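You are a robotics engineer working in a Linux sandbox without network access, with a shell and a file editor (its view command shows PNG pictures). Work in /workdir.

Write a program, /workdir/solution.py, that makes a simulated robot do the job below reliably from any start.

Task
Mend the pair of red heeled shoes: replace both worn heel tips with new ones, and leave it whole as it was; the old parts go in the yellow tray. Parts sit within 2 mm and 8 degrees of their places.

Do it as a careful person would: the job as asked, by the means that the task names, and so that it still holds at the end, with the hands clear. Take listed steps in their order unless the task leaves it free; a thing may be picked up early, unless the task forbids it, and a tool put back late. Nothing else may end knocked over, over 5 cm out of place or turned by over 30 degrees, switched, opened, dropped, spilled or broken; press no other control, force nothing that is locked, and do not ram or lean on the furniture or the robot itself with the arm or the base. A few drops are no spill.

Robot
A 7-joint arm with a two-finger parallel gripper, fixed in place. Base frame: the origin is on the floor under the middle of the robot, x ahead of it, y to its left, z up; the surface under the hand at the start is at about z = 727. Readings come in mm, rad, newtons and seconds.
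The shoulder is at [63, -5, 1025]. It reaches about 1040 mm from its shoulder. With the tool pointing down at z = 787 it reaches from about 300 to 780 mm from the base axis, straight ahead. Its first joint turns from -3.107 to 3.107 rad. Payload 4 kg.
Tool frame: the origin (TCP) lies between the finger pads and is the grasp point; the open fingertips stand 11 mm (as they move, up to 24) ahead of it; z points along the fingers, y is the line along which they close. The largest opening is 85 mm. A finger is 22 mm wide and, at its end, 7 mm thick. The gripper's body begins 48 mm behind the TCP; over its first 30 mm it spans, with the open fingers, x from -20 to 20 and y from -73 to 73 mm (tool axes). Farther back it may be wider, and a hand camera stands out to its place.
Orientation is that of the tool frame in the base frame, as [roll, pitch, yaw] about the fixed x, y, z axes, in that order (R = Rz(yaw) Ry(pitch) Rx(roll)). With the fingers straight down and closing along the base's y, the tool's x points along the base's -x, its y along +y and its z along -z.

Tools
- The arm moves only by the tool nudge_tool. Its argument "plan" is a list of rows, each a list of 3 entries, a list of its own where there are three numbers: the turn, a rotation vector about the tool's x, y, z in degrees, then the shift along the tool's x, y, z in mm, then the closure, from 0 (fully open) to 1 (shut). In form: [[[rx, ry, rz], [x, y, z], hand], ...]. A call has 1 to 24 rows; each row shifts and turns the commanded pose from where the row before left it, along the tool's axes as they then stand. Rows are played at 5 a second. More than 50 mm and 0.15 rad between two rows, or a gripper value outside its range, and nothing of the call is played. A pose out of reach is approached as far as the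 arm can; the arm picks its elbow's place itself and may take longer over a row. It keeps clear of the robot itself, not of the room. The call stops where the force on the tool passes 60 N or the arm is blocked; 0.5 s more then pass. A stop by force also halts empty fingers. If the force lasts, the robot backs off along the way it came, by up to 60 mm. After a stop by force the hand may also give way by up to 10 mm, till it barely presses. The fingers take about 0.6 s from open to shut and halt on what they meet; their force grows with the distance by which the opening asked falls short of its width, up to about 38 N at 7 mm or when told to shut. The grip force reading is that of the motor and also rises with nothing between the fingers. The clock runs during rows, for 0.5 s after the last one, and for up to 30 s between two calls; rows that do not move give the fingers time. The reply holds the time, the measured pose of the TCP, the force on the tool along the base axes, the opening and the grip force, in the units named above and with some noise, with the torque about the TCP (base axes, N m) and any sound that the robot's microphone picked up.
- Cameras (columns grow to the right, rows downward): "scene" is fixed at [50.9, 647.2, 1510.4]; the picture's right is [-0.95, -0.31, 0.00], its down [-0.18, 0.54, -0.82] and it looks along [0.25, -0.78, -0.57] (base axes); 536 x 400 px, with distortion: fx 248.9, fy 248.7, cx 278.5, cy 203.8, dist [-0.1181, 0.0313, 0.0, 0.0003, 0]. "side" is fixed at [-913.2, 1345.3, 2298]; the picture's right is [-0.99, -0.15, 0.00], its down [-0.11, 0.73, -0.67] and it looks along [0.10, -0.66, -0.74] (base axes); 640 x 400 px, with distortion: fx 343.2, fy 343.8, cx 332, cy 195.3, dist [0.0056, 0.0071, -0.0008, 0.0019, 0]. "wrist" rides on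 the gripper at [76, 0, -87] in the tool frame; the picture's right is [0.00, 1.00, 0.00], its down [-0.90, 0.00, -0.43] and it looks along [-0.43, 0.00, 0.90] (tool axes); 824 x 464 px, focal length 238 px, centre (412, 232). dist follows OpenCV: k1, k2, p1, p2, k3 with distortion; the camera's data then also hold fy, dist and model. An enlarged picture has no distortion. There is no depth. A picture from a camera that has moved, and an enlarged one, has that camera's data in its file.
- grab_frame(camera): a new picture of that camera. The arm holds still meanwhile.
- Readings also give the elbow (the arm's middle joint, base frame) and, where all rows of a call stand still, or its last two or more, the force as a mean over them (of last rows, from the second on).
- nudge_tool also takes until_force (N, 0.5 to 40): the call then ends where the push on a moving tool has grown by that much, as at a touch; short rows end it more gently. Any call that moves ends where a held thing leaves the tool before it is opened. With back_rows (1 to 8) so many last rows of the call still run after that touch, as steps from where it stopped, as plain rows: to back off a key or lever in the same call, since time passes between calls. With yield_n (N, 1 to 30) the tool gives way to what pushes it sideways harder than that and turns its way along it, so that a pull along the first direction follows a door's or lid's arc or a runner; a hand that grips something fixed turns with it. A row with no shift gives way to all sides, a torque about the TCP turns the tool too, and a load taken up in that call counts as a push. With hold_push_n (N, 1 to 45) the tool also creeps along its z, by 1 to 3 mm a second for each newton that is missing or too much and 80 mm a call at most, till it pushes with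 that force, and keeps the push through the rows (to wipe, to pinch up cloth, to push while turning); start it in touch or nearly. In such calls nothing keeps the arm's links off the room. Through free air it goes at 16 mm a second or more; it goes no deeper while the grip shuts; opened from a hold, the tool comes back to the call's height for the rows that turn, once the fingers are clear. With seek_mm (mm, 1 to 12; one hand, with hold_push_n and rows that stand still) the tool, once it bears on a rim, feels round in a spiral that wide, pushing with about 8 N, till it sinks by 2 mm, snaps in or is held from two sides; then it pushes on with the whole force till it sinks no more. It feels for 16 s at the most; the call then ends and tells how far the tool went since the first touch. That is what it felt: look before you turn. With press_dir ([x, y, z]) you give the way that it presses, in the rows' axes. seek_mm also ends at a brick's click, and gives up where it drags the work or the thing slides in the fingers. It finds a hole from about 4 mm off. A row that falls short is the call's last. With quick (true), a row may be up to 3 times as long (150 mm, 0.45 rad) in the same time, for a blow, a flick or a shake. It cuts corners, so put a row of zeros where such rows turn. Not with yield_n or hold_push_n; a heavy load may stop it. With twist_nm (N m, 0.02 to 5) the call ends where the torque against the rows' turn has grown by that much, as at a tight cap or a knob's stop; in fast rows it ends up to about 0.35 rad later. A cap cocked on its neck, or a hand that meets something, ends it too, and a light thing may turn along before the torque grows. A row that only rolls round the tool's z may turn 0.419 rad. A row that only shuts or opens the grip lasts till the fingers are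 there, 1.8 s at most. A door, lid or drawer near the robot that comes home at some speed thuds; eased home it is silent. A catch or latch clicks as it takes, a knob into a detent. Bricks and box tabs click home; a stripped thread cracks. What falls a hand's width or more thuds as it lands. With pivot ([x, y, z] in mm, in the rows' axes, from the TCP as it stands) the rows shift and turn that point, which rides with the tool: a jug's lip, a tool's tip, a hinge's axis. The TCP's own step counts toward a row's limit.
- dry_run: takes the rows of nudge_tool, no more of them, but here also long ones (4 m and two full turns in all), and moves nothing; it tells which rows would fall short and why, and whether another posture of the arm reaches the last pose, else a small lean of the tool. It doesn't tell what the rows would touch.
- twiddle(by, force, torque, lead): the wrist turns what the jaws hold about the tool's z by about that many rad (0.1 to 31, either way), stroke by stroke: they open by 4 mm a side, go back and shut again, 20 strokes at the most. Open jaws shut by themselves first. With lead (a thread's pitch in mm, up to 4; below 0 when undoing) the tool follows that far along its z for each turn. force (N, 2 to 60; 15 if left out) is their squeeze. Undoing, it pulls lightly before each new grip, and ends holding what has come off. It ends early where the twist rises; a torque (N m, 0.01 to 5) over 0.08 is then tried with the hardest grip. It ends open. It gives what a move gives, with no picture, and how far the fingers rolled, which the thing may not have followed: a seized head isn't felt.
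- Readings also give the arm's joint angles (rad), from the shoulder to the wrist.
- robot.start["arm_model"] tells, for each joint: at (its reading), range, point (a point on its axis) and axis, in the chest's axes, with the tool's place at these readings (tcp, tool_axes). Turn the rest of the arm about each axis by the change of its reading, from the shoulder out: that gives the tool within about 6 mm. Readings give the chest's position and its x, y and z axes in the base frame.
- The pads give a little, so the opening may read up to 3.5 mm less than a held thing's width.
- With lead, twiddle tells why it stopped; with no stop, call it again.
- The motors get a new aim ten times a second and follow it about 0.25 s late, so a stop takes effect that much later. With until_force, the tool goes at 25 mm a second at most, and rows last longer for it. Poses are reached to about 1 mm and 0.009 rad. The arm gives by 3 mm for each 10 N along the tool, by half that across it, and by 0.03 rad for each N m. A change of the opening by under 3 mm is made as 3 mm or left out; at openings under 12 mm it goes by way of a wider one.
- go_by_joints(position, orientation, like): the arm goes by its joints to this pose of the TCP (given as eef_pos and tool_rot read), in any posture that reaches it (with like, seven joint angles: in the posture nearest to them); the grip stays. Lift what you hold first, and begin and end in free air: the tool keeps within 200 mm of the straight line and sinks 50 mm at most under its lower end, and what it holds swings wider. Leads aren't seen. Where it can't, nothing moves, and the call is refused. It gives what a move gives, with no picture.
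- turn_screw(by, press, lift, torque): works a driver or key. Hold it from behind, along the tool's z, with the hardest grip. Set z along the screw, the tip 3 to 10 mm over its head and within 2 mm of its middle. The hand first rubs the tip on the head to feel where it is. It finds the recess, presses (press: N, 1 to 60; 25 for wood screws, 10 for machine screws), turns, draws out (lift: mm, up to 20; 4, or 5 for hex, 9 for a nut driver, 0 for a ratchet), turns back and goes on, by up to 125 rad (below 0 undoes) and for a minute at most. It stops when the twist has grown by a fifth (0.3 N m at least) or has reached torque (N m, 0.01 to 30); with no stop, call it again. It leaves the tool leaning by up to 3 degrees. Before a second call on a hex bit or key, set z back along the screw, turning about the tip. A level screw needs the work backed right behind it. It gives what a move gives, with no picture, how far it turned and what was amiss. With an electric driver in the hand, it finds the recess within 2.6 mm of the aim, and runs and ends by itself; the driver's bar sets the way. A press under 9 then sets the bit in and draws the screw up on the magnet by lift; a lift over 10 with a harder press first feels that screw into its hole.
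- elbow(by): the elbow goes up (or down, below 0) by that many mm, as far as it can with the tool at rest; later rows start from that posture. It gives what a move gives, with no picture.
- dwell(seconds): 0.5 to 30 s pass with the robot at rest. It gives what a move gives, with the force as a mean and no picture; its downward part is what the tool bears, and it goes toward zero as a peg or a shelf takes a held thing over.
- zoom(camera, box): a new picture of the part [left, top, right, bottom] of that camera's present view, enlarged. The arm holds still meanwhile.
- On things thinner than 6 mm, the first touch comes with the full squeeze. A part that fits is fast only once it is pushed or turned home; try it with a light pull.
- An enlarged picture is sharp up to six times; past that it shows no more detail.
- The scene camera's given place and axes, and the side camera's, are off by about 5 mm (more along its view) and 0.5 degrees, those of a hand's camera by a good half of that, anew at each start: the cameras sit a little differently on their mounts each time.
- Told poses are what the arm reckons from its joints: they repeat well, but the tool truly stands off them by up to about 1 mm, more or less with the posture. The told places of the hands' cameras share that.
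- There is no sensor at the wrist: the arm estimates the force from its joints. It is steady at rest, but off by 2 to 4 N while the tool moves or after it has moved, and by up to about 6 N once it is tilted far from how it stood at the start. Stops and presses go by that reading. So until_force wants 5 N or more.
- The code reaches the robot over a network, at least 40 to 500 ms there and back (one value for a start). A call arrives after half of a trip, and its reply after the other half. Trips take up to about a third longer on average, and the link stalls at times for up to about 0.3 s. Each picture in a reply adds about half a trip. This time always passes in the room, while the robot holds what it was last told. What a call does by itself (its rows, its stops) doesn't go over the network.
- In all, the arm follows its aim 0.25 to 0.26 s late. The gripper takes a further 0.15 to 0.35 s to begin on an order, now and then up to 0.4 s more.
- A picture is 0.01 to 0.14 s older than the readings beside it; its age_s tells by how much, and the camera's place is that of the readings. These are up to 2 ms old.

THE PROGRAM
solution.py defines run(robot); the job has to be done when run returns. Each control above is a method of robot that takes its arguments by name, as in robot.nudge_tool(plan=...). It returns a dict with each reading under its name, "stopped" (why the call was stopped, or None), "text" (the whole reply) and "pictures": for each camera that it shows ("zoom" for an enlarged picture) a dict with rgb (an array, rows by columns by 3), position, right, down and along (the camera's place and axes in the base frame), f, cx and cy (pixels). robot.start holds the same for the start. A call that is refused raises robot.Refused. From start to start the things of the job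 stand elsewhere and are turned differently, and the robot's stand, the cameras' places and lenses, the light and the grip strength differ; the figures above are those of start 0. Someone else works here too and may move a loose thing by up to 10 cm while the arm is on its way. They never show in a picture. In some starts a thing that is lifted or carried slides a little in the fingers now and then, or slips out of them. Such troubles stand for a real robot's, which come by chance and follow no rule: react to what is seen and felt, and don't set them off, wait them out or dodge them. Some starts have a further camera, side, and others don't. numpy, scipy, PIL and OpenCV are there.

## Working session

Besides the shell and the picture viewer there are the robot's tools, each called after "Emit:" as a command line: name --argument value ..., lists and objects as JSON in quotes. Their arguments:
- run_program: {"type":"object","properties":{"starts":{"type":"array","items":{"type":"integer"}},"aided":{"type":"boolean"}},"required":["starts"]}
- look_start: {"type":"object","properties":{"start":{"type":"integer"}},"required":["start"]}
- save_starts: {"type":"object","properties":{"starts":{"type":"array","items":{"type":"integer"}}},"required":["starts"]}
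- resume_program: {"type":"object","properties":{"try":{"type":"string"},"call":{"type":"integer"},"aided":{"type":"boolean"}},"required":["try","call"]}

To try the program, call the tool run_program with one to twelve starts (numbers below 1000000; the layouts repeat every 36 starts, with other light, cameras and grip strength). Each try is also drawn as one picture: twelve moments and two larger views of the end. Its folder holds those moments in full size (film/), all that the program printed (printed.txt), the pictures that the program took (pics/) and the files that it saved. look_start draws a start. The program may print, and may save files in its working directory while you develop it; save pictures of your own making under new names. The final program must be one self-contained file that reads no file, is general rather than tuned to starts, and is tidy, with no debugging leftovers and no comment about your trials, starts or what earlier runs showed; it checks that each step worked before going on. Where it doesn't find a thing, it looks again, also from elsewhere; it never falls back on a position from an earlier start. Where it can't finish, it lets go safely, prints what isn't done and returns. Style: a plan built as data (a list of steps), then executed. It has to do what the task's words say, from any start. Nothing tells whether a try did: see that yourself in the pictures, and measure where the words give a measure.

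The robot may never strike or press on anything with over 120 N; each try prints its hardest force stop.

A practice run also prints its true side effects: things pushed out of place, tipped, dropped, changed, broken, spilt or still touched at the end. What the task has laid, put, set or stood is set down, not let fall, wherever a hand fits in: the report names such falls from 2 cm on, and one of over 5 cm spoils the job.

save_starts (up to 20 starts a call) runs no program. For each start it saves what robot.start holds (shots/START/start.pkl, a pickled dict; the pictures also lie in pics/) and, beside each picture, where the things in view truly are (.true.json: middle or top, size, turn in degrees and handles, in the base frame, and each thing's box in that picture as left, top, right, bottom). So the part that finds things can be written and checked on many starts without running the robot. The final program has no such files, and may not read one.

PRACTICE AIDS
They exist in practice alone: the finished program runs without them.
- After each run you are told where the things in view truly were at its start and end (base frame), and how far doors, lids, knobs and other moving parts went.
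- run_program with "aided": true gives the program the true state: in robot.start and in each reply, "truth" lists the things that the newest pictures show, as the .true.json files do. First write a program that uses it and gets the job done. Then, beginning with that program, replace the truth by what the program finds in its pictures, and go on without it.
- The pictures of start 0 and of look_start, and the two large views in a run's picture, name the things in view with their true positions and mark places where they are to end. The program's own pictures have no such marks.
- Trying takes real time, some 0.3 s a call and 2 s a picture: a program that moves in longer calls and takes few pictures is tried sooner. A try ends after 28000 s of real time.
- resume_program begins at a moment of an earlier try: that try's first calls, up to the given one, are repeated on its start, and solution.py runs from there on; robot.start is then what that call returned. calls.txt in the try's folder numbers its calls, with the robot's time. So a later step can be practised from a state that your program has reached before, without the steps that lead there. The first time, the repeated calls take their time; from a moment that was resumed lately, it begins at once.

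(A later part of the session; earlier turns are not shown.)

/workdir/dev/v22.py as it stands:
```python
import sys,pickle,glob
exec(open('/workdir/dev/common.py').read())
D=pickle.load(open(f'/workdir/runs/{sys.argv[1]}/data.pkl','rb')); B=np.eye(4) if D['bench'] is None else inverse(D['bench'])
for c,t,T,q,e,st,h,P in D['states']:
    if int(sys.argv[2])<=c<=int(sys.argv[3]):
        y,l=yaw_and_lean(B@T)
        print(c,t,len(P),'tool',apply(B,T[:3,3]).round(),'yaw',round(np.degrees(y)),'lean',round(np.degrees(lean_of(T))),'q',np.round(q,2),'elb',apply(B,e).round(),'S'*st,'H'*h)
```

```bash
cd /workdir && cat src/g_job.py
```

```text
# ---------------------------------------------------------------- the job

MODELS = {WORN: worn_tip_edges, NEW: new_tip_edges}
HANDICAP = {WORN: 0.13, NEW: 0.0}  # an outline without ribs is more easily met by chance
FREE_OPENING = 56.0

# Where the camera searches from: bearings round the robot, and points over the bench.
BEARINGS = (0.15, 0.8, -0.6, 1.4, -1.2)
LOOKOUTS = [(70, 200), (-65, 0), (140, 170), (70, -200), (-40, 220), (-40, -220), (140, -170), (60, 0), (60, -360),
            (-40, 450), (140, 290)]
BESIDE_THE_SHOES = (20, -200)


class Job:
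    """The steps of the repair, and what is known so far about the things on the bench."""

    def __init__(self, robot):
        self.arm = Arm(robot)
        self.eye = Eye(robot, self.arm)
        self.sketches = {kind: Sketches(model) for kind, model in MODELS.items()}
        self.bench = self.tray = self.held = self.lost_at = self.pale = None
        self.seats, self.heels, self.clicked = {}, {}, set()
        self.loose = []
        self.failed = []  # tool poses at which gripping or setting down went amiss
        self.cramped = False  # whether a move fell short or was stopped in the arm's present posture

    # -------- moving about

    def room(self, without=None, with_tips=True):
        others = [(tip.frame, TIP) for tip in self.loose if with_tips and tip is not without]
        others += [(self.seats[side], TIP) for side, state in self.heels.items() if state != BARE and side != without]
        return Room(self.bench, others + ([] if self.tray is None else [(self.tray.frame, TRAY)]))

    def planner(self, without=None):
        return Planner(self.arm, self.room(without), self.failed)

    def check_grip(self):
        if self.held and self.arm.width < self.held.width - 4:
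            self.arm.grip()
            if self.arm.width < 5:
                kind, self.held, self.lost_at = self.held.kind, None, self.arm.tool[:3, 3]
                raise Mishap(f"a {kind} tip slipped out of the fingers")
            self.held.width = self.arm.width

    def check(self, arrived):
        """Raise a mishap if the held tip is gone or the arm did not get there."""
        reason = self.arm.stopped or "out of reach"
        self.cramped |= not arrived and "left the tool" not in reason
        self.check_grip()
        if not arrived:
            raise Mishap(f"the arm did not get through ({reason})")

    def rise(self):
        if self.arm.tool[2, 3] < self.bench[2, 3] + TRAVEL_HEIGHT - 10:
            self.arm.through(self.planner().way_up(self.arm.tool)[1:])
            self.check(not self.arm.stopped)

    def swing(self, goal):
        """Go to a pose in free air, with the elbow raised first if it would come near a wall."""
        for _ in range(3):
            if is_near(self.arm.tool, goal, 3, 0.025):
                break
            if self.bench is not None and not self.planner().elbow_is_clear(self.arm.foresee(self.arm.way_to(goal))):
                self.arm.move_elbow(self.arm.elbow_sag())
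            self.arm.play(self.arm.way_to(goal))
            self.check(not self.arm.stopped)
        self.check(is_near(self.arm.tool, goal, 3, 0.025))

    def unwind(self):
        """Bend the wrist downward again: on the spot if there is room, else over the front of the bench or high up."""
        def has_room(spare):
            poses = self.arm.unwinding()
            return (all(lean_of(tool) < 1.4 for tool in poses) and self.room().clearance(poses, self.arm.width) >= spare
                    and self.planner().elbow_is_clear(self.arm.foresee(poses)))

        if not has_room(6):
            self.arm.line(pose(apply(self.bench, (-70, 130, TRAVEL_HEIGHT)), self.arm.aim[:3, :3]))
            self.check(not self.arm.stopped)
        if has_room(0):
            self.arm.play(self.arm.unwinding())
            self.check(not self.arm.stopped)
        else:
            self.stretch()

    def off_the_walls(self, tool):
        """The pose, drawn back to where the hand and the elbow have room for a turn."""
        x, y, z = apply(inverse(self.bench), tool[:3, 3])
        return self.arm.nearest(pose(apply(self.bench, (min(x, 60), max(y, -240), z)), tool[:3, :3]))

    def travel(self, goal):
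        """Go over everything to a pose at travel height."""
        self.rise()
        if self.arm.is_wound():
            self.unwind()
        self.arm.raise_elbow()
        if self.arm.elbow_sag() > MOST_SAG or self.arm.faces_away() and not self.held:
            self.stretch()
        if abs(self.arm.turn_to(goal)) > 0.3:
            for stop in (self.off_the_walls(self.arm.tool), self.off_the_walls(goal)):
                if not is_near(stop, self.arm.tool, 5, 0.3):
                    self.swing(stop)
        self.swing(goal)

    def stretch(self):
        """High up and away from the bench, bring the arm back into its usual posture."""
        bearing = self.arm.posture(self.bench @ pose(axes=DOWN))[0]
        place = self.arm.shoulder * (1, 1, 0) + 380 * rot(bearing * Z) @ X + (self.bench[2, 3] + 340) * Z
        self.arm.through([pose(place, self.arm.aim[:3, :3]), pose(place, hand_axes(yaw_and_lean(self.arm.aim)[0]))])
        self.check(not self.arm.stopped)
        with contextlib.suppress(self.arm.robot.Refused):
            self.arm.regain_posture(pose(place, hand_axes(bearing)))
        self.cramped = False
        self.check(not self.arm.stopped)

    def recover(self):
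        """After a move that did not get through, begin again from the usual posture."""
        if self.cramped and self.bench is not None:
            self.rise()
            self.stretch()

    def approach(self, tool):
        """Go to the last stop before this pose."""
        way = self.planner().way_up(tool)[:2:-1]
        self.travel(way[0])
        self.check(self.arm.through(way[1:]))

    def turn_for(self, goal):
        """Turn the held tip the way that this pose needs it while it is still low over the bench."""
        if abs(self.arm.turn_to(goal)) > 0.4:
            self.check(self.arm.play(self.planner().low_turn(goal, self.held)))

    def carry(self, goal):
        """Take the held tip over everything to this pose, in a single move unless the hand has to turn."""
        planner = self.planner()
        poses = planner.way_over(self.arm.aim, goal)
        if abs(self.arm.turn_to(goal)) > 0.5 or not planner.can_follow(poses):
            self.travel(planner.overhead(goal))
            poses = straight([self.arm.aim, goal], 40)
        self.check(self.arm.play(poses))

    def look_from(self, x, y):
        """Bring the camera over this point of the bench, or as near as the arm gets."""
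        place = apply(self.bench, (min(x, 150) - 76, max(y, -360), TRAVEL_HEIGHT))
        self.travel(self.arm.nearest(pose(place, hand_axes(heading(self.bench)))))

    def look_out(self, bearing):
        """Hold the camera high up, facing outward at this bearing; go by the joints where the straight way failed."""
        out = rot(bearing * Z) @ X
        place = self.arm.shoulder * (1, 1, 0) + 330 * out + (BENCH_HEIGHT + 370) * Z
        goal = pose(place, hand_axes(bearing, 0.4 * np.cross(out, Z)))
        if self.cramped:
            self.cramped = False
            self.arm.line(shifted(self.arm.aim, (place[2] - 70 - self.arm.aim[2, 3]) * Z))
            self.arm.regain_posture(goal)
        self.swing(goal)

    # -------- looking

    def measure_camera(self):
        self.arm.open_to(FREE_OPENING)
        for bearing in BEARINGS:
            self.look_out(bearing)
            if self.eye.calibrate():
                return
        raise Mishap("the finger pads do not show in the picture")

    def find_shoes(self):
        """Look round for the two heels, then measure them from close by."""
        for bearing in BEARINGS:
            self.look_out(bearing)
            for guess in bench_guesses(self.eye.whole(), 3):
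                seats = {side: seat_of(guess, side) for side in (LEFT, RIGHT)}
                view = self.eye.close_up([seat[:3, 3] for seat in seats.values()], 32)
                seats = {side: find_upright(view, plate_edges, seat, 8, 0.16) for side, seat in seats.items()}
                if min(agreement(view, plate_edges, seat) for seat in seats.values()) > 0.5:
                    if self.measure_shoes(bench_under(seats)):
                        return
                    break
        raise Trouble("the shoes are not in sight")

    def measure_shoes(self, bench):
        views = {LEFT: [], RIGHT: []}
        seats = {side: seat_of(bench, side) for side in views}
        for y, height in ((0, 280), (60, TRAVEL_HEIGHT), (-60, TRAVEL_HEIGHT)):
            self.swing(self.arm.nearest(pose(apply(bench, (-50, y, height)), hand_axes(heading(bench)))))
            for side, seat in seats.items():
                views[side].append(self.eye.close_up(seat[:3, 3], 30))
                seats[side] = find_upright(views[side][-1], plate_edges, seat, 4, 0.08)
                if agreement(views[side][-1], plate_edges, seats[side]) < 0.62:
                    return False
        self.seats = {side: fit(views[side], plate_edges, seat, UPRIGHT, (1.5, 1, 0.7)) for side, seat in seats.items()}
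        self.bench = bench_under(self.seats)
        self.seats = {side: seat_of(self.bench, side) for side in views}
        self.pale = min(face_tone(views[side][-1], seat) for side, seat in self.seats.items())
        self.heels = {side: self.read_heel(side, views[side][-1])[0] for side in views}
        return True

    def read_heel(self, side, view=None):
        """What is on a heel, and the pose of the tip that is there or belongs there."""
        seat = self.seats[side]
        view = view or self.eye.close_up(seat[:3, 3], 32)
        bare = find_upright(view, bare_heel_edges, seat, 3, 0, 1.5)
        if min(hole.mean() for hole in np.split(support(view, bare_heel_edges, bare, (MARK,))[1], 2)) > 0.5:
            return BARE, bare
        _, tip = scan(view, new_tip_edges, shifted(seat, 5 * Z), lattice((X, Y, Z), (1, 1, 6), 1.0))
        tip = fit([view], new_tip_edges, tip, (2, 2, 4, 0.03, 0.03, 0.1), (1.5, 1, 0.7, 0.5))
        if agreement(view, new_tip_edges, tip, (MARK,)) > 0.6:
            return NEW, tip
        if face_tone(view, seat) > self.pale - 0.3:
            return WORN, seat
        raise Mishap("the picture does not show what is on the heel")

    def inspect_heel(self, side):
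        self.look_from(35, side * HEEL_GAP / 2)
        self.heels[side], tip = self.read_heel(side)
        return tip

    def sits_home(self, side, tip):
        """Whether the heel just inspected has a new tip in its place; if not, its click no longer counts."""
        if self.heels[side] == NEW and apart(tip, self.seats[side])[0] <= 2.2:
            return True
        self.clicked.discard(side)
        self.lost_at = tip[:3, 3]
        return False

    def locate_tray(self):
        """Find the tray, look at it from straight above, and return that picture."""
        last = BESIDE_THE_SHOES if self.tray is None else apply(inverse(self.bench), self.tray.frame[:3, 3])[:2]
        for spot in [last] + sorted(LOOKOUTS, key=lambda other: np.linalg.norm(np.subtract(other, last))):
            for _ in range(3):
                self.look_from(*spot)
                view = self.eye.whole()
                tray = find_tray(view, Room(self.bench))
                if tray is None:
                    break
                spot, before = apply(inverse(self.bench), tray.frame[:3, 3])[:2], spot
                if tray.share > 0.7 and np.linalg.norm(spot - before) < 30:
                    self.tray = tray
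                    return view
        raise Trouble("the yellow tray is not in sight")

    def is_scrapped(self, tip):
        return tip.kind == WORN and is_over(self.tray, tip.frame[:3, 3])

    def examine(self, kind, point, least=0.6, expected=()):
        """Take a close picture of this point; returns the tip of this kind that lies there, or None."""
        view = self.eye.close_up(point, 42)
        frame = find_tip(view, self.room(with_tips=False), self.sketches[kind], point, expected)
        found = Tip(kind, frame, likeness(view, MODELS[kind], frame) - HANDICAP[kind])
        lowest = apply(frame, TIP_HULL)[:, 2].min() - self.bench[2, 3]
        is_pale = face_tone(view, frame) > self.pale - 0.45
        off_the_rack = in_sight(frame[:3, 3] + 99 * Z, frame[:3, 3] - 99 * Z, self.bench, FIXTURES["stud rack"])
        if not (found.quality >= least and -8 < lowest < 32 and is_pale == (kind == WORN) and off_the_rack):
            return None
        sunk = max(TRAY_FLOOR * is_over(self.tray, frame[:3, 3]) - 0.5 - lowest, 0)
        found.frame = shifted(frame, sunk * (view.eye - frame[:3, 3]) / (view.eye[2] - frame[2, 3]))
        self.loose = [tip for tip in self.loose if apart(tip.frame, frame)[0] > 16] + [found]
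        return found

    def examine_again(self, tip, least):
        self.loose = [other for other in self.loose if other is not tip]
        return self.examine(tip.kind, apply(tip.frame, Sketches.MIDDLE), least, [tip.frame])

    def tips_in_view(self, view, kind, least, wanted):
        """Examine the likely spots of one picture in turn, and yield the tips that are found."""
        seen = []
        for score, point in tip_spots(view, Room(self.bench), kind):
            if score > least and wanted(point) and all(np.linalg.norm(point - other) > 22 for other in seen):
                tip = self.examine(kind, point)
                if tip:
                    seen.append(tip.frame[:3, 3])
                    yield tip

    def search(self, kind, count):
        """Go over the bench, first quickly and then with care, for so many tips that are still to be dealt with."""
        def wanted(point):
            return (np.linalg.norm(point - apply(self.bench, (*spot, 0))) < 260
                    and all(np.linalg.norm(point - tip.frame[:3, 3]) > 22 for tip in found))

        known = [tip.frame[:3, 3] for tip in reversed(self.loose) if tip.kind == kind and not self.is_scrapped(tip)]
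        hints = [self.planner().lookout(pose(point)) for point in [self.lost_at] + known if point is not None]
        self.loose, found = [tip for tip in self.loose if tip.kind != kind or self.is_scrapped(tip)], []
        for (least, sure), spot in itertools.product(((0.28, 0.69), (0.14, 0.6)), hints + LOOKOUTS):
            self.look_from(*spot)
            glimpses = list(self.tips_in_view(self.eye.whole(), kind, least, wanted))
            for glimpse in itertools.filterfalse(self.is_scrapped, glimpses):
                self.look_from(*self.planner().lookout(glimpse.frame))
                found = [tip for tip in found + [self.examine_again(glimpse, sure)] if tip in self.loose]
                if len(found) == count:
                    return found
        if not found:
            raise Trouble(f"no loose {kind} tip is in sight")
        return found

    def measure_held(self):
        """Look how the tip sits in the fingers now."""
        view = self.eye.close_up(apply(self.arm.tool @ inverse(self.held.grasp), Sketches.MIDDLE), 30)
        tool = self.eye.tool_of(view)
        frame, quality = find_held(view, MODELS[self.held.kind], tool, tool @ inverse(self.held.grasp))
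        if quality < 0.5:
            return False
        self.held.grasp, self.held.width = inverse(frame) @ tool, self.arm.width
        return True

    def count_in_tray(self, most):
        view = self.locate_tray()
        self.loose = [tip for tip in self.loose if tip.kind != WORN]
        return len(list(itertools.islice(self.tips_in_view(view, WORN, 0.15, lambda p: is_over(self.tray, p)), most)))

    # -------- handling

    def close_on(self, kind, frame, tool, width):
        """Move in from the last stop and grip a tip where it has this width."""
        opening = self.arm.width
        self.failed.append(tool)
        self.check(self.arm.through(self.planner().way_up(tool)[3:1:-1]))
        self.arm.feel(tool, 9)
        if apart(self.arm.tool, tool)[0] > 2.5:
            raise Mishap("the fingers met something on the way in")
        self.arm.grip()
        if not 5 < self.arm.width < width + 3:
            self.arm.open_to(opening)
            raise Mishap("the fingers did not close on the tip")
        self.failed.pop()
        self.held = Hold(kind, inverse(frame) @ self.arm.tool, self.arm.width)

    def pick_up(self, tip, seat=None):
        """Grip a loose tip, after a last look at it from just above, and carry it away from the bench's edges."""
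        for slack in (1, 1.6, 2.5):
            planned, choice = tip.frame, self.planner(tip).grasp_for(tip.frame, seat)
            if choice.tool is None:
                raise Trouble(f"the fingers have no room round the {tip.kind} tip")
            if not is_near(self.arm.tool, choice.tool, 45, 0.15):
                self.rise()
                self.arm.set_opening(choice.opening)
                self.approach(choice.tool)
            self.lost_at = planned[:3, 3]
            tip = self.examine_again(tip, 0.5)
            if tip and is_near(tip.frame, planned, 4 * slack, 0.15 * slack):
                break
            if not tip or tip.quality < 0.69:
                raise Mishap("the tip is no longer where it lay")
        else:
            raise Mishap("the tip's pose stays uncertain")
        tools = [blend(choice.tool, tip.frame @ inverse(planned) @ choice.tool, share) for share in (1, 0.7, 0.35)]
        tool = next((tool for tool in tools if self.room(tip).clearance([tool], choice.opening) > -0.4), choice.tool)
        self.arm.open_to(choice.opening)
        self.close_on(tip.kind, tip.frame, tool, choice.width)
        self.loose.remove(tip)
        self.lost_at = None
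        self.check(self.arm.through(self.planner().way_inland(self.held), 30))
        self.measure_held()

    def set_down(self, choice):
        """From the last stop, lower the held tip onto its place, let go and leave."""
        def lowest():
            return apply(choice.tool @ inverse(self.held.grasp), TIP_HULL)[:, 2].min()

        planned = lowest()
        self.measure_held()
        tool = shifted(choice.tool, max(planned - lowest(), 0) * Z)
        self.check(self.arm.line(self.planner().way_up(tool)[2]))
        self.arm.feel(shifted(tool, -Z), 8)
        self.check_grip()
        if apart(self.arm.tool, tool)[0] > 12:
            self.failed.append(tool)
            self.arm.line(self.planner().way_up(tool)[3])
            raise Mishap("the tip met something on the way down")
        self.loose.append(Tip(self.held.kind, self.arm.tool @ inverse(self.held.grasp)))
        self.held = None
        self.arm.open_to(choice.opening)
        self.rise()

    def lay_aside(self, seat=None):
        """Lay the held tip on an open part of the bench, as near to tread up as can be."""
        planner = self.planner()
        choice = planner.place_on_bench(self.held, self.tray, seat)
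        if choice.tool is None:
            raise Trouble("there is no room to lay the tip down")
        last_stop = planner.way_up(choice.tool)[3]
        stops = planner.low_way(last_stop, self.held)
        if stops:
            self.check(self.arm.through(stops))
        else:
            self.turn_for(last_stop)
            self.carry(last_stop)
        self.set_down(choice)

    def pull_off(self, side):
        """Grip the worn tip on a heel and pull it straight up."""
        seat = self.seats[side]
        choice = self.planner(side).grasp_to_pull(seat)
        if choice.tool is None:
            raise Trouble("the heel is out of reach")
        self.arm.set_opening(choice.opening)
        self.approach(choice.tool)
        self.close_on(WORN, seat, choice.tool, choice.width)
        pulled = self.arm.tug()
        if not pulled and self.arm.width > 5:
            self.arm.move_elbow(-120)  # with the elbow out, the shoulder has more force to spare
            pulled = self.arm.tug()
        if not pulled or self.arm.width < 5:
            self.held, self.lost_at = None, seat[:3, 3]
            self.arm.open_to(FREE_OPENING)
            self.inspect_heel(side)
            raise Mishap("the worn tip did not come off in the fingers")
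        self.heels[side] = BARE

    def put_in_tray(self):
        taken = [tip.frame for tip in self.loose if is_over(self.tray, tip.frame[:3, 3])]
        for trusted in (False, False, True):
            choice = self.planner().place_in_tray(self.tray.frame, self.held, taken)
            if choice.tool is None:
                raise Trouble("the tray is out of reach")
            self.carry(self.planner().way_up(choice.tool)[3])
            if trusted or tray_misfit(self.eye.whole(), self.tray) < 0.13:
                break
            self.locate_tray()
        self.set_down(choice)

    def take_new_tip(self, seat):
        """Get a new tip into the fingers so that it can go on this seat."""
        def cost(tip):
            return self.planner(tip).grasp_for(tip.frame, seat, False).cost + 50 * max(0.78 - tip.quality, 0)

        for _ in range(6):
            if self.held and self.held.kind == NEW and self.planner().can_seat(seat, self.held.grasp, self.held.width):
                return
            if self.held:
                self.lay_aside(seat)
            self.pick_up(min(self.find_new_tips(), key=cost), seat)
        raise Mishap("the new tip does not sit right in the fingers")

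    def insert(self, side):
        """Push the held tip's pins home in the heel's holes and let go; after a miss, measure the heel anew."""
        seat = self.seats[side]
        self.turn_for(seat @ self.held.grasp)
        for _ in range(3):
            if not self.measure_held() or not self.planner().can_seat(seat, self.held.grasp, self.held.width):
                break
            home = seat @ self.held.grasp
            self.carry(shifted(home, 16 * Z))
            self.arm.seek(-Z, 40, 4)
            self.check_grip()
            self.note_click(side)
            if side in self.clicked or self.arm.tool[2, 3] - home[2, 3] < 9:
                self.held, self.heels[side] = None, NEW
                self.arm.open_to(self.arm.width + 12)
                return
            self.carry(shifted(home, 50 * Z - 35 * unit(home[:3, 0] * (1, 1, 0))))
            self.heels[side], seat = self.read_heel(side)
            if self.heels[side] != BARE:
                break
        self.lay_aside(seat)
        raise Mishap("the new tip did not go into the heel")

    def note_click(self, side):
        if any("snap" in sound or "click" in sound for sound in self.arm.sounds):
            self.clicked.add(side)

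    def press_home(self, side):
        """Press on the tread with shut fingers."""
        choice = self.planner(side).pose_to_press(self.seats[side])
        if choice.tool is None:
            raise Trouble("the heel is out of reach")
        self.arm.grip()
        self.approach(choice.tool)
        self.arm.line(shifted(choice.tool, -2 * Z), 4, until_force=7)
        self.arm.press(30, 50)
        self.note_click(side)
        self.rise()

    # -------- steps

    def find_new_tips(self):
        return self.search(NEW, sum(state != NEW for state in self.heels.values()))

    def remove_worn_tip(self, side):
        if self.tray is None:
            self.locate_tray()
        if self.heels[side] == WORN and not self.held:
            self.pull_off(side)
        self.scrap_worn_tips()

    def scrap_worn_tips(self):
        """See to it that every worn tip that is off its heel lies in the tray."""
        due = sum(state != WORN for state in self.heels.values())
        if self.held and self.held.kind == NEW:
            self.lay_aside()
        for _ in range(due + 2):
            if not self.held:
                if self.count_in_tray(due) == due:
                    return
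                self.pick_up(*self.search(WORN, 1))
            self.put_in_tray()
        raise Mishap("a worn tip does not stay in the tray")

    def fit_new_tip(self, side):
        if not self.held:
            self.inspect_heel(side)
        if self.heels[side] == WORN:
            self.remove_worn_tip(side)
        if self.heels[side] == BARE:
            self.take_new_tip(self.seats[side])
            self.insert(side)
        tip = self.inspect_heel(side)
        if self.heels[side] == NEW and (side not in self.clicked or tip[2, 3] - self.seats[side][2, 3] > 1.0):
            self.press_home(side)
            tip = self.inspect_heel(side)
        if not self.sits_home(side, tip):
            raise Mishap("the new tip does not sit on the heel")

    def check_new_tip(self, side):
        if not self.sits_home(side, self.inspect_heel(side)):
            self.fit_new_tip(side)

    def empty_hand(self):
        """Lay down what a step that failed has left in the fingers, at worst on whatever is below them."""
        if self.held:
            try:
                self.lay_aside()
            except (Mishap, Trouble, self.arm.robot.Refused):
                self.arm.feel(shifted(self.arm.tool, (self.bench[2, 3] - self.arm.tool[2, 3]) * Z), 8)
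                self.held = None
                self.arm.open_to(self.arm.width + 12)

    def clear_hand(self):
        self.rise()
        self.arm.set_opening(FREE_OPENING)
        self.travel(self.arm.nearest(pose(apply(self.bench, (-70, 0, 280)), hand_axes(heading(self.bench)))))


PLAN = [
    ("measure how the hand camera sits", Job.measure_camera, ()),
    ("find the shoes", Job.find_shoes, ()),
    ("find the new tips", Job.find_new_tips, ()),
    ("move the left worn tip to the tray", Job.remove_worn_tip, (LEFT,)),
    ("move the right worn tip to the tray", Job.remove_worn_tip, (RIGHT,)),
    ("fit a new tip on the left heel", Job.fit_new_tip, (LEFT,)),
    ("fit a new tip on the right heel", Job.fit_new_tip, (RIGHT,)),
    ("see that the worn tips are still in the tray", Job.scrap_worn_tips, ()),
    ("see that the left heel still has its new tip", Job.check_new_tip, (LEFT,)),
    ("see that the right heel still has its new tip", Job.check_new_tip, (RIGHT,)),
    ("let go of anything that is still held", Job.empty_hand, ()),
    ("take the hand clear", Job.clear_hand, ()),
]
ATTEMPTS = 8


def attempt(job, step, arguments):
    """Do a step, trying again after mishaps; returns why it is not done, or None."""
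    for _ in range(ATTEMPTS):
        try:
            job.recover()
            step(job, *arguments)
            return None
        except (Mishap, job.arm.robot.Refused, ValueError) as mishap:  # a fit may break down on a poor picture
            reason = str(mishap)
            print(f"Trying again: {reason}.")
        except Trouble as trouble:
            return str(trouble)
    return reason


def run(robot):
    job = Job(robot)
    undone = []
    for name, step, arguments in PLAN:
        reason = attempt(job, step, arguments)
        if reason:
            undone.append(f"Not done: {name} ({reason}).")
            if job.bench is None:
                undone.append("No tip was replaced.")
                break
    print("\n".join(undone) or "Both heels have new tips, and the worn ones are in the yellow tray.")
```

```bash
cd /workdir && cat lg; ls runs | tail -14; W=170 ./lg 066_start156 | head -170
```

```text
#!/bin/bash
# condensed log: lg run [from-pattern]
cut -c1-${W:-170} /workdir/runs/$1/log.txt | sed -n "/${2:-find_shoes}/,\$p" | grep -v "look_closely\|search ->\|examine.*-> Tip\|measure_held -> True\|! None \[\]\|pick_up\|set_down\|locate_tray\|! stopped in row 3: it sank\|close_on" | sed 's/  */ /g'
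065_start150
065_start153
066_start154
066_start155
066_start156
066_start157
066_start158
066_start159
066_start160
066_start161
066_start162
066_start163
066_start164
066_start165
 4 10.1 find_shoes
 15 16.2 read_heel 1 view -> (worn, <[ 0. 52. 149.8] [0. 0. 0.]>)
 15 16.2 read_heel -1 view -> (worn, <[ 0. -52. 149.8] [0. 0. 0.]>)
 15 16.2 measure_shoes <[ 1.5 -0.1 -0.8] [ 0. 0. -1.]> -> True
 15 16.2 bench [609.7 32.1 740.1] 0.6 (<[ 0. 52. 149.8] [0. 0. 0.]>, <[ 0. -52. 149.8] [0. 0. 0.]>) {1: 'worn', -1: 'worn'} pale 5.079933166503906 mount [ 0.9 -
 15 16.2 search new 2
 18 18.9 find_tip <[-77.1 78.8 18.8] [-0. 0. 99.]> agree 0.96 tone 4.22
 20 21.7 find_tip <[-76.4 79.5 19.7] [ 0. 0. 99.]> agree 0.96 tone 4.32
 23 23.5 find_tip <[-63.9 -4.1 16.6] [ 35. 1. -140.]> agree 0.93 tone 4.11
 25 25.2 find_tip <[-63.7 -4.1 16.9] [ 35. 1. -140.]> agree 0.92 tone 4.08
 25 25.2 remove_worn_tip 1
 27 28.4 tray <[ 22. -200. 0.] [0. 0. 0.]> 1.0 0.525777
 27 28.4 pull_off 1
 27 28.4 grasp_to_pull 2.53 46.00 <[ 1. 52. 165.6] [180. -5. 0.]> [ 1. 0. 15.8] lean 5 yaw -0 0.0s
 27 28.4 approach <[ 1. 52. 165.6] [180. -5. 0.]>
 32 38.5 held [-1.5 0.5 15. ] [-0.1 4.8 -0. ] w 33.9
 34 41.5 ! None ['heard: pop'] F [ 1.4 0.5 -2.4] w 33.9 <[ 1. 52.6 198.6] [180. -5. -0.]> aim z -17.80 
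 34 41.5 TUG True peak 12.4 dist 556 [0.34, 0.65, 0.31, 1.42, -0.21, 1.01, 0.02]
 34 41.5 put_in_tray
 34 41.5 place_in_tray 0.07 45.90 <[ -6.2 -199.6 40.7] [180. 0. 0.]> 0.0s
 36 44.5 tray_misfit 0.01
 37 44.5 find_held moved (1.23, 0.08) agree 0.87
 37 44.5 held [-1.1 -0.1 14. ] [ 0.3 0.4 -0.3] w 33.9
 43 54.0 tray <[ 20. -200. 0.] [0. 0. 0.]> 1.0 0.531736
 44 54.0 find_tip <[ -10.2 -200.2 19.9] [-0. 0. 1.]> agree 0.91 tone 5.07
 44 54.0 count_in_tray 1 -> 1
 44 54.0 remove_worn_tip -1
 44 54.0 pull_off -1
 44 54.0 grasp_to_pull 1.86 46.00 <[ 1. -52. 165.6] [180. -5. 0.]> [ 1. -0. 15.8] lean 5 yaw -0 0.0s
 44 54.0 approach <[ 1. -52. 165.6] [180. -5. 0.]>
 49 63.7 held [-1.5 0.3 15.7] [-0.2 5. 0.1] w 33.9
 51 66.4 ! None ['heard: pop'] F [ 1.6 -2. -0.9] w 32.5 <[ 1. -52.4 195.6] [-180. -5. -0.]> aim z -14.10 
 51 66.4 TUG True peak 23.5 dist 551 [0.12, 0.64, 0.28, 1.45, -0.21, 1.0, 0.21]
 51 66.4 put_in_tray
 51 66.4 place_in_tray 0.08 45.90 <[ 51.8 -199.7 41.4] [180. 0. 0.]> 0.0s
 53 69.0 tray_misfit 0.01
 54 69.0 find_held moved (4.10, 0.01) agree 0.87
 54 69.0 held [-4.1 -0.1 18.9] [-0. 4.3 -0.1] w 32.5
 60 77.8 tray <[ 20. -202. 0.] [0. 0. 0.]> 1.0 0.5297736
 61 77.8 find_tip <[ 48.7 -200.1 21.7] [-0. 0. 0.]> agree 0.95 tone 5.10
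 62 77.8 find_tip <[ -10. -200.1 19.4] [ 0. 0. -0.]> agree 0.94 tone 4.94
 62 77.8 count_in_tray 2 -> 2
 62 77.8 fit_new_tip 1
 64 81.8 read_heel 1 -> (bare, <[ 0.1 52.4 149.4] [-0. -0. -0.]>)
 64 81.8 search new 2
 67 83.3 find_tip <[-63.6 -3.9 17.1] [ 35. 1. -141.]> agree 0.93 tone 4.02
 68 83.3 find_tip <[-76.5 79.7 19.9] [-1. 2. 99.]> agree 0.93 tone 4.32
 69 83.3 find_tip <[-63.7 -3.9 16.8] [ 35. 1. -140.]> agree 0.92 tone 4.07
 71 86.4 find_tip <[-76.6 79.6 19.4] [ 0. 0. 99.]> agree 0.96 tone 4.38
 71 86.4 grasp_for 2.71 46.00 <[-80.6 79. 35. ] [-180. 10. -171.]> [ 0. 4.1 15.5] lean 10 yaw 90 0.0s
 71 86.4 approach <[-80.6 79. 35. ] [-180. 10. -171.]>
 75 97.0 find_tip <[-76.2 84.2 19.9] [ 0. -0. 96.]> agree 0.90 tone 4.34
 75 97.0 grasp_for 2.45 46.00 <[-80.2 83.7 35.4] [ 180. 10. -174.]> [ 0. 4.1 15.5] lean 10 yaw 90 0.0s
 76 97.0 find_tip <[-64.4 74.6 23.3] [46. 15. 76.]> agree 0.49 tone 4.10
 76 97.0 examine new [-76.2 84.2 15.4] 0.50 (<[-76.2 84.2 19.9] [ 0. -0. 96.]>) -> None
## Trying again: the tip is no longer where it lay.
 76 97.0 fit_new_tip 1
 78 102.4 ELBOW 25.082331339998063 [ 0.7 0.4 0.6 1.7 -0.3 0.9 -2.9]
 81 108.7 read_heel 1 -> (bare, <[ 0.2 51.8 149.3] [-0. -0. -0.]>)
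 81 108.7 search new 2
 84 110.3 find_tip <[-69.5 115.3 17.3] [-35. 1. 99.]> agree 0.91 tone 4.15
 85 110.3 find_tip <[-63.7 -4.2 16.9] [ 35. 2. -140.]> agree 0.92 tone 4.11
 87 112.4 find_tip <[-69.6 115.3 16.3] [-35. 1. 99.]> agree 0.92 tone 4.09
 89 114.6 find_tip <[-63.7 -4.3 16.9] [ 35. 1. -140.]> agree 0.93 tone 4.00
 89 114.6 grasp_for 1.74 46.00 <[-71.6 115.3 33.9] [179. -15. 10.]> [ 0. -8. 15.2] lean 20 yaw -90 0.0s
 89 114.6 approach <[-71.6 115.3 33.9] [179. -15. 10.]>
 92 119.0 find_tip <[-69.9 115.8 17.1] [-35. 0. 100.]> agree 0.90 tone 3.88
 95 123.8 held [-3. 0.2 17.2] [-15.7 -15.7 89. ] w 32.5
 95 123.8 way_inland 4 [-71.5 175.4 46.4] [-71.5 175.4 70.4] [ 60. 215.1 70.4]
 97 126.8 find_held moved (0.84, 0.01) agree 0.85
 97 126.8 held [-3. -0.1 16.4] [-15.6 -16.6 88.9] w 32.5
 97 126.8 insert 1
 97 126.8 low_turn 11 [ 60.5 214.9 70.4] [ 60.5 214.9 70.4] [ 60.5 214.9 70.4]
 99 129.9 find_held moved (1.05, 0.02) agree 0.85
 99 129.9 held [-3.6 -0.2 17.3] [-15.4 -15.6 88.9] w 32.5
101 143.8 SEEK ['mean force: [-0.4, -1.85, 9.28]', 'the tool went since the first touch: [0.2, -1.2, -9.3]', 'heard: snap', 'stopped in row 3: it sank and bears agai
105 151.3 read_heel 1 -> (new, <[ 0.8 51.3 150.2] [ 0. -1. -0.]>)
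105 151.3 fit_new_tip -1
107 152.7 read_heel -1 -> (bare, <[ -0.2 -52.6 149.3] [-0. -0. -0.]>)
107 152.7 search new 1
110 154.1 find_tip <[-63.7 -4.3 16.9] [ 35. 1. -140.]> agree 0.93 tone 4.09
111 154.1 find_tip <[ 40.1 143.2 18.1] [-59. -35. -22.]> agree 0.41 tone 3.84
111 154.1 examine new [ 40. 136. 14.] -> None
112 154.1 find_tip <[-63.7 -4.3 16.8] [ 35. 1. -140.]> agree 0.93 tone 4.08
112 154.1 grasp_for 11.70 38.00 <[-73.6 7.4 24.8] [178. 55. 128.]> [-0. -8. 15.2] lean 20 yaw -90 0.3s
112 154.1 approach <[-73.6 7.4 24.8] [178. 55. 128.]>
116 164.8 find_tip <[-63.9 -2.9 17.5] [ 36. 0. -141.]> agree 0.86 tone 4.14
119 169.5 held [-2. 0. 17.3] [-15.7 -15.5 89. ] w 32.5
119 169.5 way_inland 5 [ -73.6 -188.4 49.6] [ -73.6 -188.4 73.6] [ 60. -320. 73.6]
121 174.5 find_held moved (0.47, 0.01) agree 0.85
121 174.5 held [-1.6 -0.2 17.2] [-16. -16.1 89. ] w 32.5
121 174.5 insert -1
121 174.5 low_turn 28 [ 60.1 -320.2 73.3] [ 60.1 -320.2 73.3] [ 60.1 -320.2 73.3]
## Trying again: the arm did not get through (out of reach).
124 184.4 stretch
126 190.6 fit_new_tip -1
126 190.6 insert -1
126 190.6 low_turn 0
127 190.6 find_held moved (0.30, 0.00) agree 0.86
127 190.6 held [-1.4 -0.2 17. ] [-16.1 -16.3 89. ] w 32.5
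127 190.6 unwind
128 192.9 stretch
130 196.1 ELBOW 168.0431832673048 [ 1. 0.8 2. 1.6 2.4 -1.8 -3.1]
130 196.1 stretch
135 216.2 SEEK ['mean force: [0.24, -1.12, 8.24]', 'the tool went since the first touch: [0.2, -4.1, -12.1]', 'heard: snap', 'stopped in row 3: it sank and bears aga
137 219.8 unwind
141 233.5 read_heel -1 -> (new, <[ -0.7 -51.9 149.3] [ 0. -0. -0.]>)
142 235.1 ELBOW 18.571878592739267 [ 0.2 0.6 0.4 1.4 -0.2 1.2 0.3]
144 236.8 tray <[ 22. -202. 0.] [0. 0. 0.]> 1.0 0.52298176
145 236.8 find_tip <[ 48.6 -199.9 21.7] [0. 0. 0.]> agree 0.96 tone 5.09
146 236.8 find_tip <[ -10.2 -199.9 19.2] [ 0. 0. -0.]> agree 0.94 tone 5.06
146 236.8 count_in_tray 2 -> 2
146 236.8 check_new_tip 1
148 240.7 read_heel 1 -> (new, <[ 0.6 51.7 149.7] [-0. -1. -0.]>)
148 240.7 check_new_tip -1
150 242.2 read_heel -1 -> (new, <[ -0.7 -52.2 149.1] [-0. 0. -0.]>)
150 242.2 empty_hand
150 242.2 clear_hand
## Both heels have new tips, and the worn ones are in the yellow tray.
```

```bash
cd /workdir && python dev/v22.py 066_start156 110 143; cat src/e_robot.py
```

```text
113 161.8 24 tool [-75.   7. 215.] yaw 124 lean 53 q [ 0.44  0.51 -0.25  2.01  1.28  1.12  0.62] elb [-362.   53.  653.]  
114 162.7 1 tool [-74.   7. 215.] yaw 129 lean 55 q [ 0.46  0.53 -0.24  2.01  1.3   1.15  0.67] elb [-357.   60.  648.]  
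115 164.8 8 tool [-74.   7.  60.] yaw 129 lean 55 q [ 0.52  0.91 -0.16  2.06  1.56  1.08  0.2 ] elb [-257.  131.  544.]  
117 166.3 2 tool [-73.   9.  49.] yaw 129 lean 56 q [ 0.53  0.95 -0.16  2.02  1.54  1.1   0.21] elb [-251.  140.  530.]  
118 167.9 5 tool [-74.   9.  25.] yaw 129 lean 56 q [ 0.54  1.01 -0.14  2.01  1.57  1.09  0.15] elb [-240.  150.  509.]  
119 169.5 3 tool [-74.   9.  26.] yaw 129 lean 56 q [ 0.54  1.01 -0.15  2.01  1.57  1.09  0.15] elb [-240.  149.  509.]  
120 174.5 17 tool [  60. -320.   73.] yaw 129 lean 56 q [-0.1   0.93  0.15  1.82  2.21  0.61  0.3 ] elb [-215.  -69.  536.]  H
122 182.1 24 tool [  61. -321.   74.] yaw -41 lean 0 q [-0.09  1.34  1.42  0.79  1.83 -1.62 -2.98] elb [-142.  -79.  373.]  H
123 183.4 4 tool [  60. -321.   73.] yaw -46 lean 0 q [-0.08  1.42  1.63  0.8   1.64 -1.72 -3.05] elb [-135.  -77.  342.]  H
124 184.4 11 tool [  60. -319.   87.] yaw -46 lean 0 q [-0.08  1.4   1.63  0.79  1.65 -1.73 -3.06] elb [-137.  -77.  351.]  H
125 189.8 24 tool [-172.   -8.  340.] yaw -46 lean 0 q [ 0.94  0.92  2.09  1.6   2.3  -1.96 -2.96] elb [-336.  236.  535.]  H
126 190.6 1 tool [-172.   -8.  340.] yaw -46 lean 0 q [ 0.94  0.92  2.09  1.6   2.3  -1.96 -2.96] elb [-335.  235.  535.]  H
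128 192.9 11 tool [-122.   59.  276.] yaw -46 lean 0 q [ 0.93  1.16  2.1   1.58  2.03 -2.05 -3.06] elb [-303.  274.  446.]  H
129 194.9 7 tool [-171.   -7.  341.] yaw -46 lean 0 q [ 0.94  0.93  2.1   1.59  2.29 -1.96 -2.94] elb [-334.  237.  532.]  H
130 196.1 0 tool [-171.   -7.  340.] yaw -46 lean 0 q [ 1.    0.82  1.98  1.59  2.37 -1.85 -3.05] elb [-366.  227.  567.]  H
131 197.1 2 tool [-170.   -8.  340.] yaw -46 lean 0 q [ 0.99  0.82  1.98  1.59  2.37 -1.86 -3.05] elb [-363.  225.  567.]  H
132 202.6 24 tool [-81. -35. 275.] yaw 119 lean 11 q [ 0.45  0.54  0.96  1.46  2.54 -1.48 -0.51] elb [-347.   61.  643.]  H
133 207.7 22 tool [ -0. -60. 214.] yaw -90 lean 21 q [-0.12  0.7   0.25  1.21  2.63 -1.4   2.02] elb [-279.  -66.  604.]  H
134 208.7 1 tool [ -0. -60. 182.] yaw -90 lean 21 q [-0.12  0.74  0.24  1.26  2.62 -1.32  2.06] elb [-269.  -67.  596.]  H
135 216.2 3 tool [ -0. -64. 166.] yaw -88 lean 24 q [-0.17  0.78  0.21  1.25  2.59 -1.34  2.13] elb [-260.  -85.  584.] S H
136 217.8 3 tool [  0. -64. 166.] yaw -88 lean 24 q [-0.17  0.77  0.21  1.26  2.59 -1.32  2.13] elb [-261.  -83.  585.]  
137 219.8 7 tool [  1. -64. 215.] yaw -88 lean 24 q [-0.16  0.73  0.22  1.18  2.6  -1.44  2.08] elb [-275.  -80.  598.]  
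138 224.7 20 tool [  1. -63. 215.] yaw -134 lean 45 q [0.53 0.45 0.36 1.96 1.11 0.5  2.77] elb [-385.   61.  662.]  
139 230.1 24 tool [-26. -57. 214.] yaw 80 lean 16 q [ 0.38  0.47  0.47  1.64 -0.05  0.86  1.45] elb [-367.   38.  658.]  
140 233.5 13 tool [-41. -52. 215.] yaw 0 lean 0 q [ 0.39  0.62  0.74  1.44 -0.42  1.25  0.39] elb [-318.   58.  626.]  
142 235.1 0 tool [-41. -52. 215.] yaw 0 lean 0 q [ 0.23  0.56  0.44  1.43 -0.25  1.2   0.26] elb [-327.   16.  639.]  
143 236.8 5 tool [ -56. -202.  214.] yaw 0 lean 0 q [-0.08  0.6   0.44  1.37 -0.26  1.23  0.55] elb [-312.  -54.  631.]  
# ---------------------------------------------------------------- the robot

DOWN = np.diag([1.0, -1.0, -1.0])
MOST_BEND = 1.92  # of the wrist
MOST_SWIVEL = 1.87  # of the first joint to the left, where the shoulder meets the robot's mast
MOST_SAG = 80.0  # of the elbow below its highest place


def hand_axes(yaw, lean=(0, 0, 0)):
    """Tool axes: fingers down, camera toward yaw, then leaned by a level rotation vector."""
    return rot(np.array(lean, float)) @ rot(yaw * Z) @ DOWN


def yaw_and_lean(tool):
    axis = np.cross(-Z, tool[:3, 2])
    lean = unit(axis) * np.arctan2(np.linalg.norm(axis), -tool[2, 2])
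    return heading(rot(-lean) @ tool[:3, :3]), lean


def wrist_axes(roll, bend, twist):
    """Tool axes against the forearm at these angles of the last three joints."""
    return rot(-roll * Z) @ rot(bend * Y) @ rot((np.pi - twist) * Z)


def blend(a, b, share):
    return pose(a[:3, 3] + share * (b[:3, 3] - a[:3, 3]), a[:3, :3] @ rot(share * rotvec(a[:3, :3].T @ b[:3, :3])))


def straight(stops, step):
    """Poses in straight lines from the first stop on through the others, at most step mm apart."""
    poses = []
    for start, stop in zip(stops, stops[1:]):
        gap, turn = apart(start, stop)
        count = int(np.ceil(max(gap / step, turn / 0.1) - 1e-6))
        poses += [blend(start, stop, (k + 1) / count) for k in range(count)]
    return poses


def turns_between(start, goal):
    """The turns about the vertical that lead from one pose to the other: the short and the long way round."""
    turn = wrap(yaw_and_lean(goal)[0] - yaw_and_lean(start)[0])
    return turn, turn - np.copysign(2 * np.pi, turn)


def arc(start, goal, turn):
    """Poses on to the goal, with this turn about the vertical on the way."""
    (yaw, lean), (_, goal_lean) = yaw_and_lean(start), yaw_and_lean(goal)
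    way = goal[:3, 3] - start[:3, 3]
    count = int(max(np.linalg.norm(way) / 35, (abs(turn) + np.linalg.norm(goal_lean - lean)) / 0.13)) + 1
    return [pose(start[:3, 3] + t * way, hand_axes(yaw + t * turn, lean + t * (goal_lean - lean)))
            for t in np.arange(1, count + 1) / count]


@dataclass
class Course:
    """What the arm will do on a way: its last joint angles, the elbow's places, and a tangle.

    The tangle is how far the joints would pass their ends, and somewhat more if the wrist ends upside down.
    """
    joints: np.ndarray
    elbows: np.ndarray
    tangle: float


class Chain:
    """A model of the arm's joints, to work out beforehand what they will do on a way."""

    def __init__(self, start, tool):
        model, chest = start["arm_model"], pose(start["chest position"], np.transpose(start["chest axes"]))
        self.tool, self.rest, self.ends = tool, np.array(model["at"]), np.transpose(model["range"])
        self.ends[1, 0] = MOST_SWIVEL
        self.points, self.axes = apply(chest, model["point"]), unit(model["axis"] @ chest[:3, :3].T)

    def at(self, joints):
        """The tool's pose at these angles, and the points and axes of the joints."""
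        frame, points, axes = np.eye(4), [], []
        for point, axis, turn in zip(self.points, self.axes, rot(self.axes * (joints - self.rest)[:, None])):
            frame = frame @ pose(point - turn @ point, turn)
            points.append(apply(frame, point))
            axes.append(frame[:3, :3] @ axis)
        return frame @ self.tool, np.array(points), np.array(axes)

    def follow(self, joints, poses):
        """The course of the arm through these poses, for joints that turn no more than they have to."""
        overrun, elbows = 0 * joints, []
        for goal in poses:
            for _ in range(2):
                tool, points, axes = self.at(joints)
                levers = np.hstack([np.cross(axes, tool[:3, 3] - points) / 1000, axes])
                miss = np.append((goal[:3, 3] - tool[:3, 3]) / 1000, rotvec(goal[:3, :3] @ tool[:3, :3].T))
                joints = joints + levers @ np.linalg.solve(levers.T @ levers + 1e-4 * np.eye(6), miss)
            overrun = np.maximum(overrun, np.abs(joints - np.clip(joints, *self.ends)))
            elbows.append(points[3])
        return Course(joints, np.array(elbows), overrun.sum() + 0.2 * (joints[5] < 0 and abs(joints[4]) > 1.2))


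class Arm:
    """Moves the tool to poses in the base frame and keeps the latest readings."""

    def __init__(self, robot):
        self.robot = robot
        self.closure = 0.0
        self.sounds = []
        self.note(robot.start)
        self.aim = self.tool
        self.chain = Chain(robot.start, self.tool)
        points = self.chain.points
        self.shoulder = np.append(points[0, :2], points[1, 2])
        self.upper, self.fore, self.hand = np.linalg.norm(np.diff([*points[1::2], self.tool[:3, 3]], axis=0), axis=1)

    def note(self, reply):
        self.tool = pose(reply["eef_pos"], Rotation.from_euler("xyz", reply["tool_rot"]).as_matrix())
        self.force = np.array(reply["contact_force"], float)
        self.width = reply["grip_width"]
        self.joints = np.array(reply["joint angles"])
        self.elbow_height = reply["elbow"][2]
        self.stopped = reply["stopped"]
        self.sounds += [line for line in reply["text"].splitlines() if line.startswith("heard")]

    def to_wrist(self, tool):
        return tool[:3, 3] - self.hand * tool[:3, 2] - self.shoulder

    def spare_reach(self, tool):
        return self.upper + self.fore - 15 - np.linalg.norm(self.to_wrist(tool))

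    def posture(self, tool):
        """The joint angles at this pose with the elbow up and the wrist bent down."""
        wrist = self.to_wrist(tool)
        bearing = np.arctan2(wrist[1], wrist[0])
        cosine = (wrist @ wrist - self.upper ** 2 - self.fore ** 2) / (2 * self.upper * self.fore)
        elbow = np.arccos(np.clip(cosine, -1, 1))
        shoulder = np.arccos(unit(wrist)[2]) - np.arctan2(np.sin(elbow), self.upper / self.fore + np.cos(elbow))
        hand = rot(-(shoulder + elbow) * Y) @ rot(-bearing * Z) @ tool[:3, :3]
        return np.array([bearing, shoulder, 0, elbow, -np.arctan2(hand[1, 2], hand[0, 2]),
                         np.arccos(np.clip(hand[2, 2], -1, 1)), np.arctan2(hand[2, 1], hand[2, 0])])

    def elbow_sag(self):
        return float(self.shoulder[2] + self.upper * np.cos(self.posture(self.tool)[1]) - self.elbow_height)

    def faces_away(self):
        """Whether the first joint has swung round, so that the arm works over backward."""
        return abs(wrap(self.joints[0] - self.posture(self.tool)[0])) > 2.0

    def within_reach(self, tool):
        """The pose, with the hand leaned back toward the shoulder as far as reach and wrist require."""
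        axis = unit(np.cross(self.to_wrist(tool), Z))
        for angle in np.arange(0, 0.8, 0.03):
            leaned = pose(tool[:3, 3], rot(angle * axis) @ tool[:3, :3])
            if self.spare_reach(leaned) > 10 and self.posture(leaned)[5] < MOST_BEND:
                break
        return leaned

    def nearest(self, tool):
        """A pose near this one that is well within reach."""
        inward = -unit(self.to_wrist(tool) * (1, 1, 0))
        while self.spare_reach(tool) < -70 and inward @ self.to_wrist(tool) < 0:
            tool = shifted(tool, 10 * inward)
        while np.linalg.norm(self.to_wrist(tool)[:2]) < 250:
            tool = shifted(tool, -10 * inward)
        return self.within_reach(tool)

    def play(self, poses, touching=False, **options):
        """Run through the poses; returns whether the arm was neither stopped nor fell far short."""
        for first in range(0, len(poses), 24):
            goals = poses[first:first + 24]
            steps = [inverse(start) @ goal for start, goal in zip([self.aim] + goals, goals)]
            rows = [[np.degrees(rotvec(step[:3, :3])).round(4).tolist(), step[:3, 3].round(4).tolist(), self.closure]
                    for step in steps]
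            self.note(self.robot.nudge_tool(plan=rows, **options))
            self.aim = goals[-1]
            gap, turn = (0, 0) if touching else apart(self.aim, self.tool)
            if self.stopped or gap > 8 or turn > 0.06:
                self.aim = self.tool
                return False
        if poses and not touching:
            self.aim = self.tool if gap > 2.5 or turn > 0.02 else blend(self.aim, self.tool, 0.4)
        return True

    def through(self, stops, step=20.0, **options):
        return self.play(straight([self.aim, *stops], step), **options)

    def line(self, goal, step=20.0, **options):
        return self.through([goal], step, **options)

    def feel(self, goal, force):
        """Go slowly till the tool touches something; a single stop may be noise, so it goes on once more."""
        return any(self.line(goal, 5, until_force=force) or apart(self.tool, goal)[0] < 2.5 for _ in range(2))

    def foresee(self, poses):
        return self.chain.follow(self.joints, [self.aim, *poses])

    def effort(self, poses):
        course = self.foresee(poses)
        return len(poses) + 250 * course.tangle + 40 * max(abs(course.joints[6]) - 2.4, 0)

    def turn_to(self, goal):
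        """The turn about the vertical that leads to this pose, the way round that the joints allow."""
        return min(turns_between(self.aim, goal), key=lambda turn: self.effort(arc(self.aim, goal, turn)))

    def way_to(self, goal):
        return arc(self.aim, goal, self.turn_to(goal))

    def is_wound(self):
        """Whether the wrist is straight or bends upward, as after a far lean outward."""
        return self.joints[5] < 0.25 or abs(self.joints[4]) > 1.7

    def unwinding(self):
        """Poses that turn the tool about the TCP till the wrist bends downward again."""
        poses, joints = [self.aim], self.joints
        while (joints[5] < 0.35 or abs(joints[4]) > 1.2) and len(poses) < 70:
            roll, bend, twist = joints[4:]
            step = 0.2 * np.sign(roll)
            rolled = (roll - step, max(bend - 0.1, 0.45), np.clip(twist + step, -2.6, 2.6))
            goal = wrist_axes(*rolled) if bend > 0.35 else wrist_axes(roll, bend + 0.1, twist)
            steps = straight([poses[-1], poses[-1] @ pose(axes=wrist_axes(roll, bend, twist).T @ goal)], 20)
            poses, joints = poses + steps, self.chain.follow(joints, steps).joints
        return poses[1:]

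    def regain_posture(self, tool):
        """Go by the joints to this pose in free air, with the elbow up."""
        self.note(self.robot.go_by_joints(position=tool[:3, 3].tolist(), like=self.posture(tool).tolist(),
                                          orientation=Rotation.from_matrix(tool[:3, :3]).as_euler("xyz").tolist()))
        self.aim = self.tool

    def lead(self):
        """How far the commanded pose stands above the tool."""
        return self.aim[2, 3] - self.tool[2, 3]

    def ease_off(self):
        self.line(shifted(self.aim, -self.lead() * Z), 4, touching=True)

    def tug(self):
        """Pull up briskly, with some 45 N at most; returns whether the tool came away."""
        for lead in (16, 27, 27, 27, 27):
            if not self.line(shifted(self.aim, (lead - self.lead()) * Z), 5, touching=True):
                break
            if self.lead() < 3:
                return True
        self.ease_off()
        return False

    def move_elbow(self, by):
        self.note(self.robot.elbow(by=min(by, 400)))
        self.aim = self.tool

    def raise_elbow(self):
        """Put the elbow up if it hangs far down, or if it has drifted aside and the wrist stays bent down."""
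        roll, bend = self.posture(self.tool)[4:6]
        drifted = abs(self.joints[2]) > 0.6 and bend > 0.6 and abs(roll) < 1.0
        if self.elbow_sag() > (12 if drifted else MOST_SAG):
            self.move_elbow(self.elbow_sag())

    def press(self, least, most):
        """Push down in small steps with the least force, and on till something is heard or it has reached most."""
        self.sounds.clear()
        while self.force[2] < (least if self.sounds else most) and self.lead() > -36:
            step = np.clip(0.3 * (most - self.force[2]), 1.5, 4)
            if not self.line(shifted(self.aim, -step * Z), 1.5, touching=True):
                break
        self.ease_off()

    def seek(self, direction, force, span):
        """Creep on till the held thing bears, feel round for its hole, and push it in with this force."""
        self.sounds.clear()
        self.play([self.aim] * 3, hold_push_n=force, seek_mm=span, press_dir=(direction @ self.aim[:3, :3]).tolist())

    def set_opening(self, width):
        """Have the fingers go to this opening along with the next move."""
        self.closure = float(np.clip(1 - width / 85.3, 0, 1))

    def open_to(self, width):
        self.set_opening(width)
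        if abs(self.width - width) > 1.5:
            self.play([self.aim] * 3, touching=True)

    def grip(self):
        self.open_to(0)


class Eye:
    """The hand camera, with its mount measured against the finger pads."""

    def __init__(self, robot, arm):
        self.robot, self.arm = robot, arm
        self.wide = View(robot.start["pictures"]["wrist"])
        self.in_tool = inverse(arm.tool) @ self.wide.frame
        self.mount = np.eye(4)

    def whole(self):
        return View(self.robot.grab_frame(camera="wrist")["pictures"]["wrist"], self.mount)

    def tool_of(self, view):
        """The tool's pose when this picture was taken."""
        return view.frame @ inverse(self.in_tool @ self.mount)

    def close_up(self, points, margin):
        """An enlarged picture that shows these points with a margin (mm) round them."""
        points = np.atleast_2d(points)
        self.wide.frame = self.arm.tool @ self.in_tool @ self.mount
        self.wide.eye = self.wide.frame[:3, 3]
        pixels, size = self.wide.project(points), self.wide.size
        border = 1.15 * margin * self.wide.scale(points.mean(0))
        low, high = pixels.min(0) - border, pixels.max(0) + border
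        half = size / 2 * np.clip(((high - low) / size).max(), 1 / 6, 0.95)
        middle = np.clip((low + high) / 2, half, size - half)
        box = [int(round(v)) for v in np.hstack([middle - half, middle + half])]
        return View(self.robot.zoom(camera="wrist", box=box)["pictures"]["zoom"], self.mount)

    def calibrate(self):
        """Measure the mount, with empty fingers; returns whether the pads were found."""
        tool, width = self.arm.tool, self.arm.width

        def model(_):
            return pad_edges(width)

        view = self.close_up(apply(tool, model(None)[:, :3]), 10)
        tool = self.tool_of(view)
        _, seen = scan(view, model, tool, lattice(view.frame[:3, :3].T, (7, 7, 14), 1.0))
        seen = fit([view], model, seen, (5, 5, 5, 0.002, 0.002, 0.002), (1.5, 1.2, 1, 0.7, 0.5, 0.5))
        if agreement(view, model, seen) < 0.6:
            return False
        self.mount = self.mount @ inverse(view.frame) @ tool @ inverse(seen) @ view.frame
        return True
```

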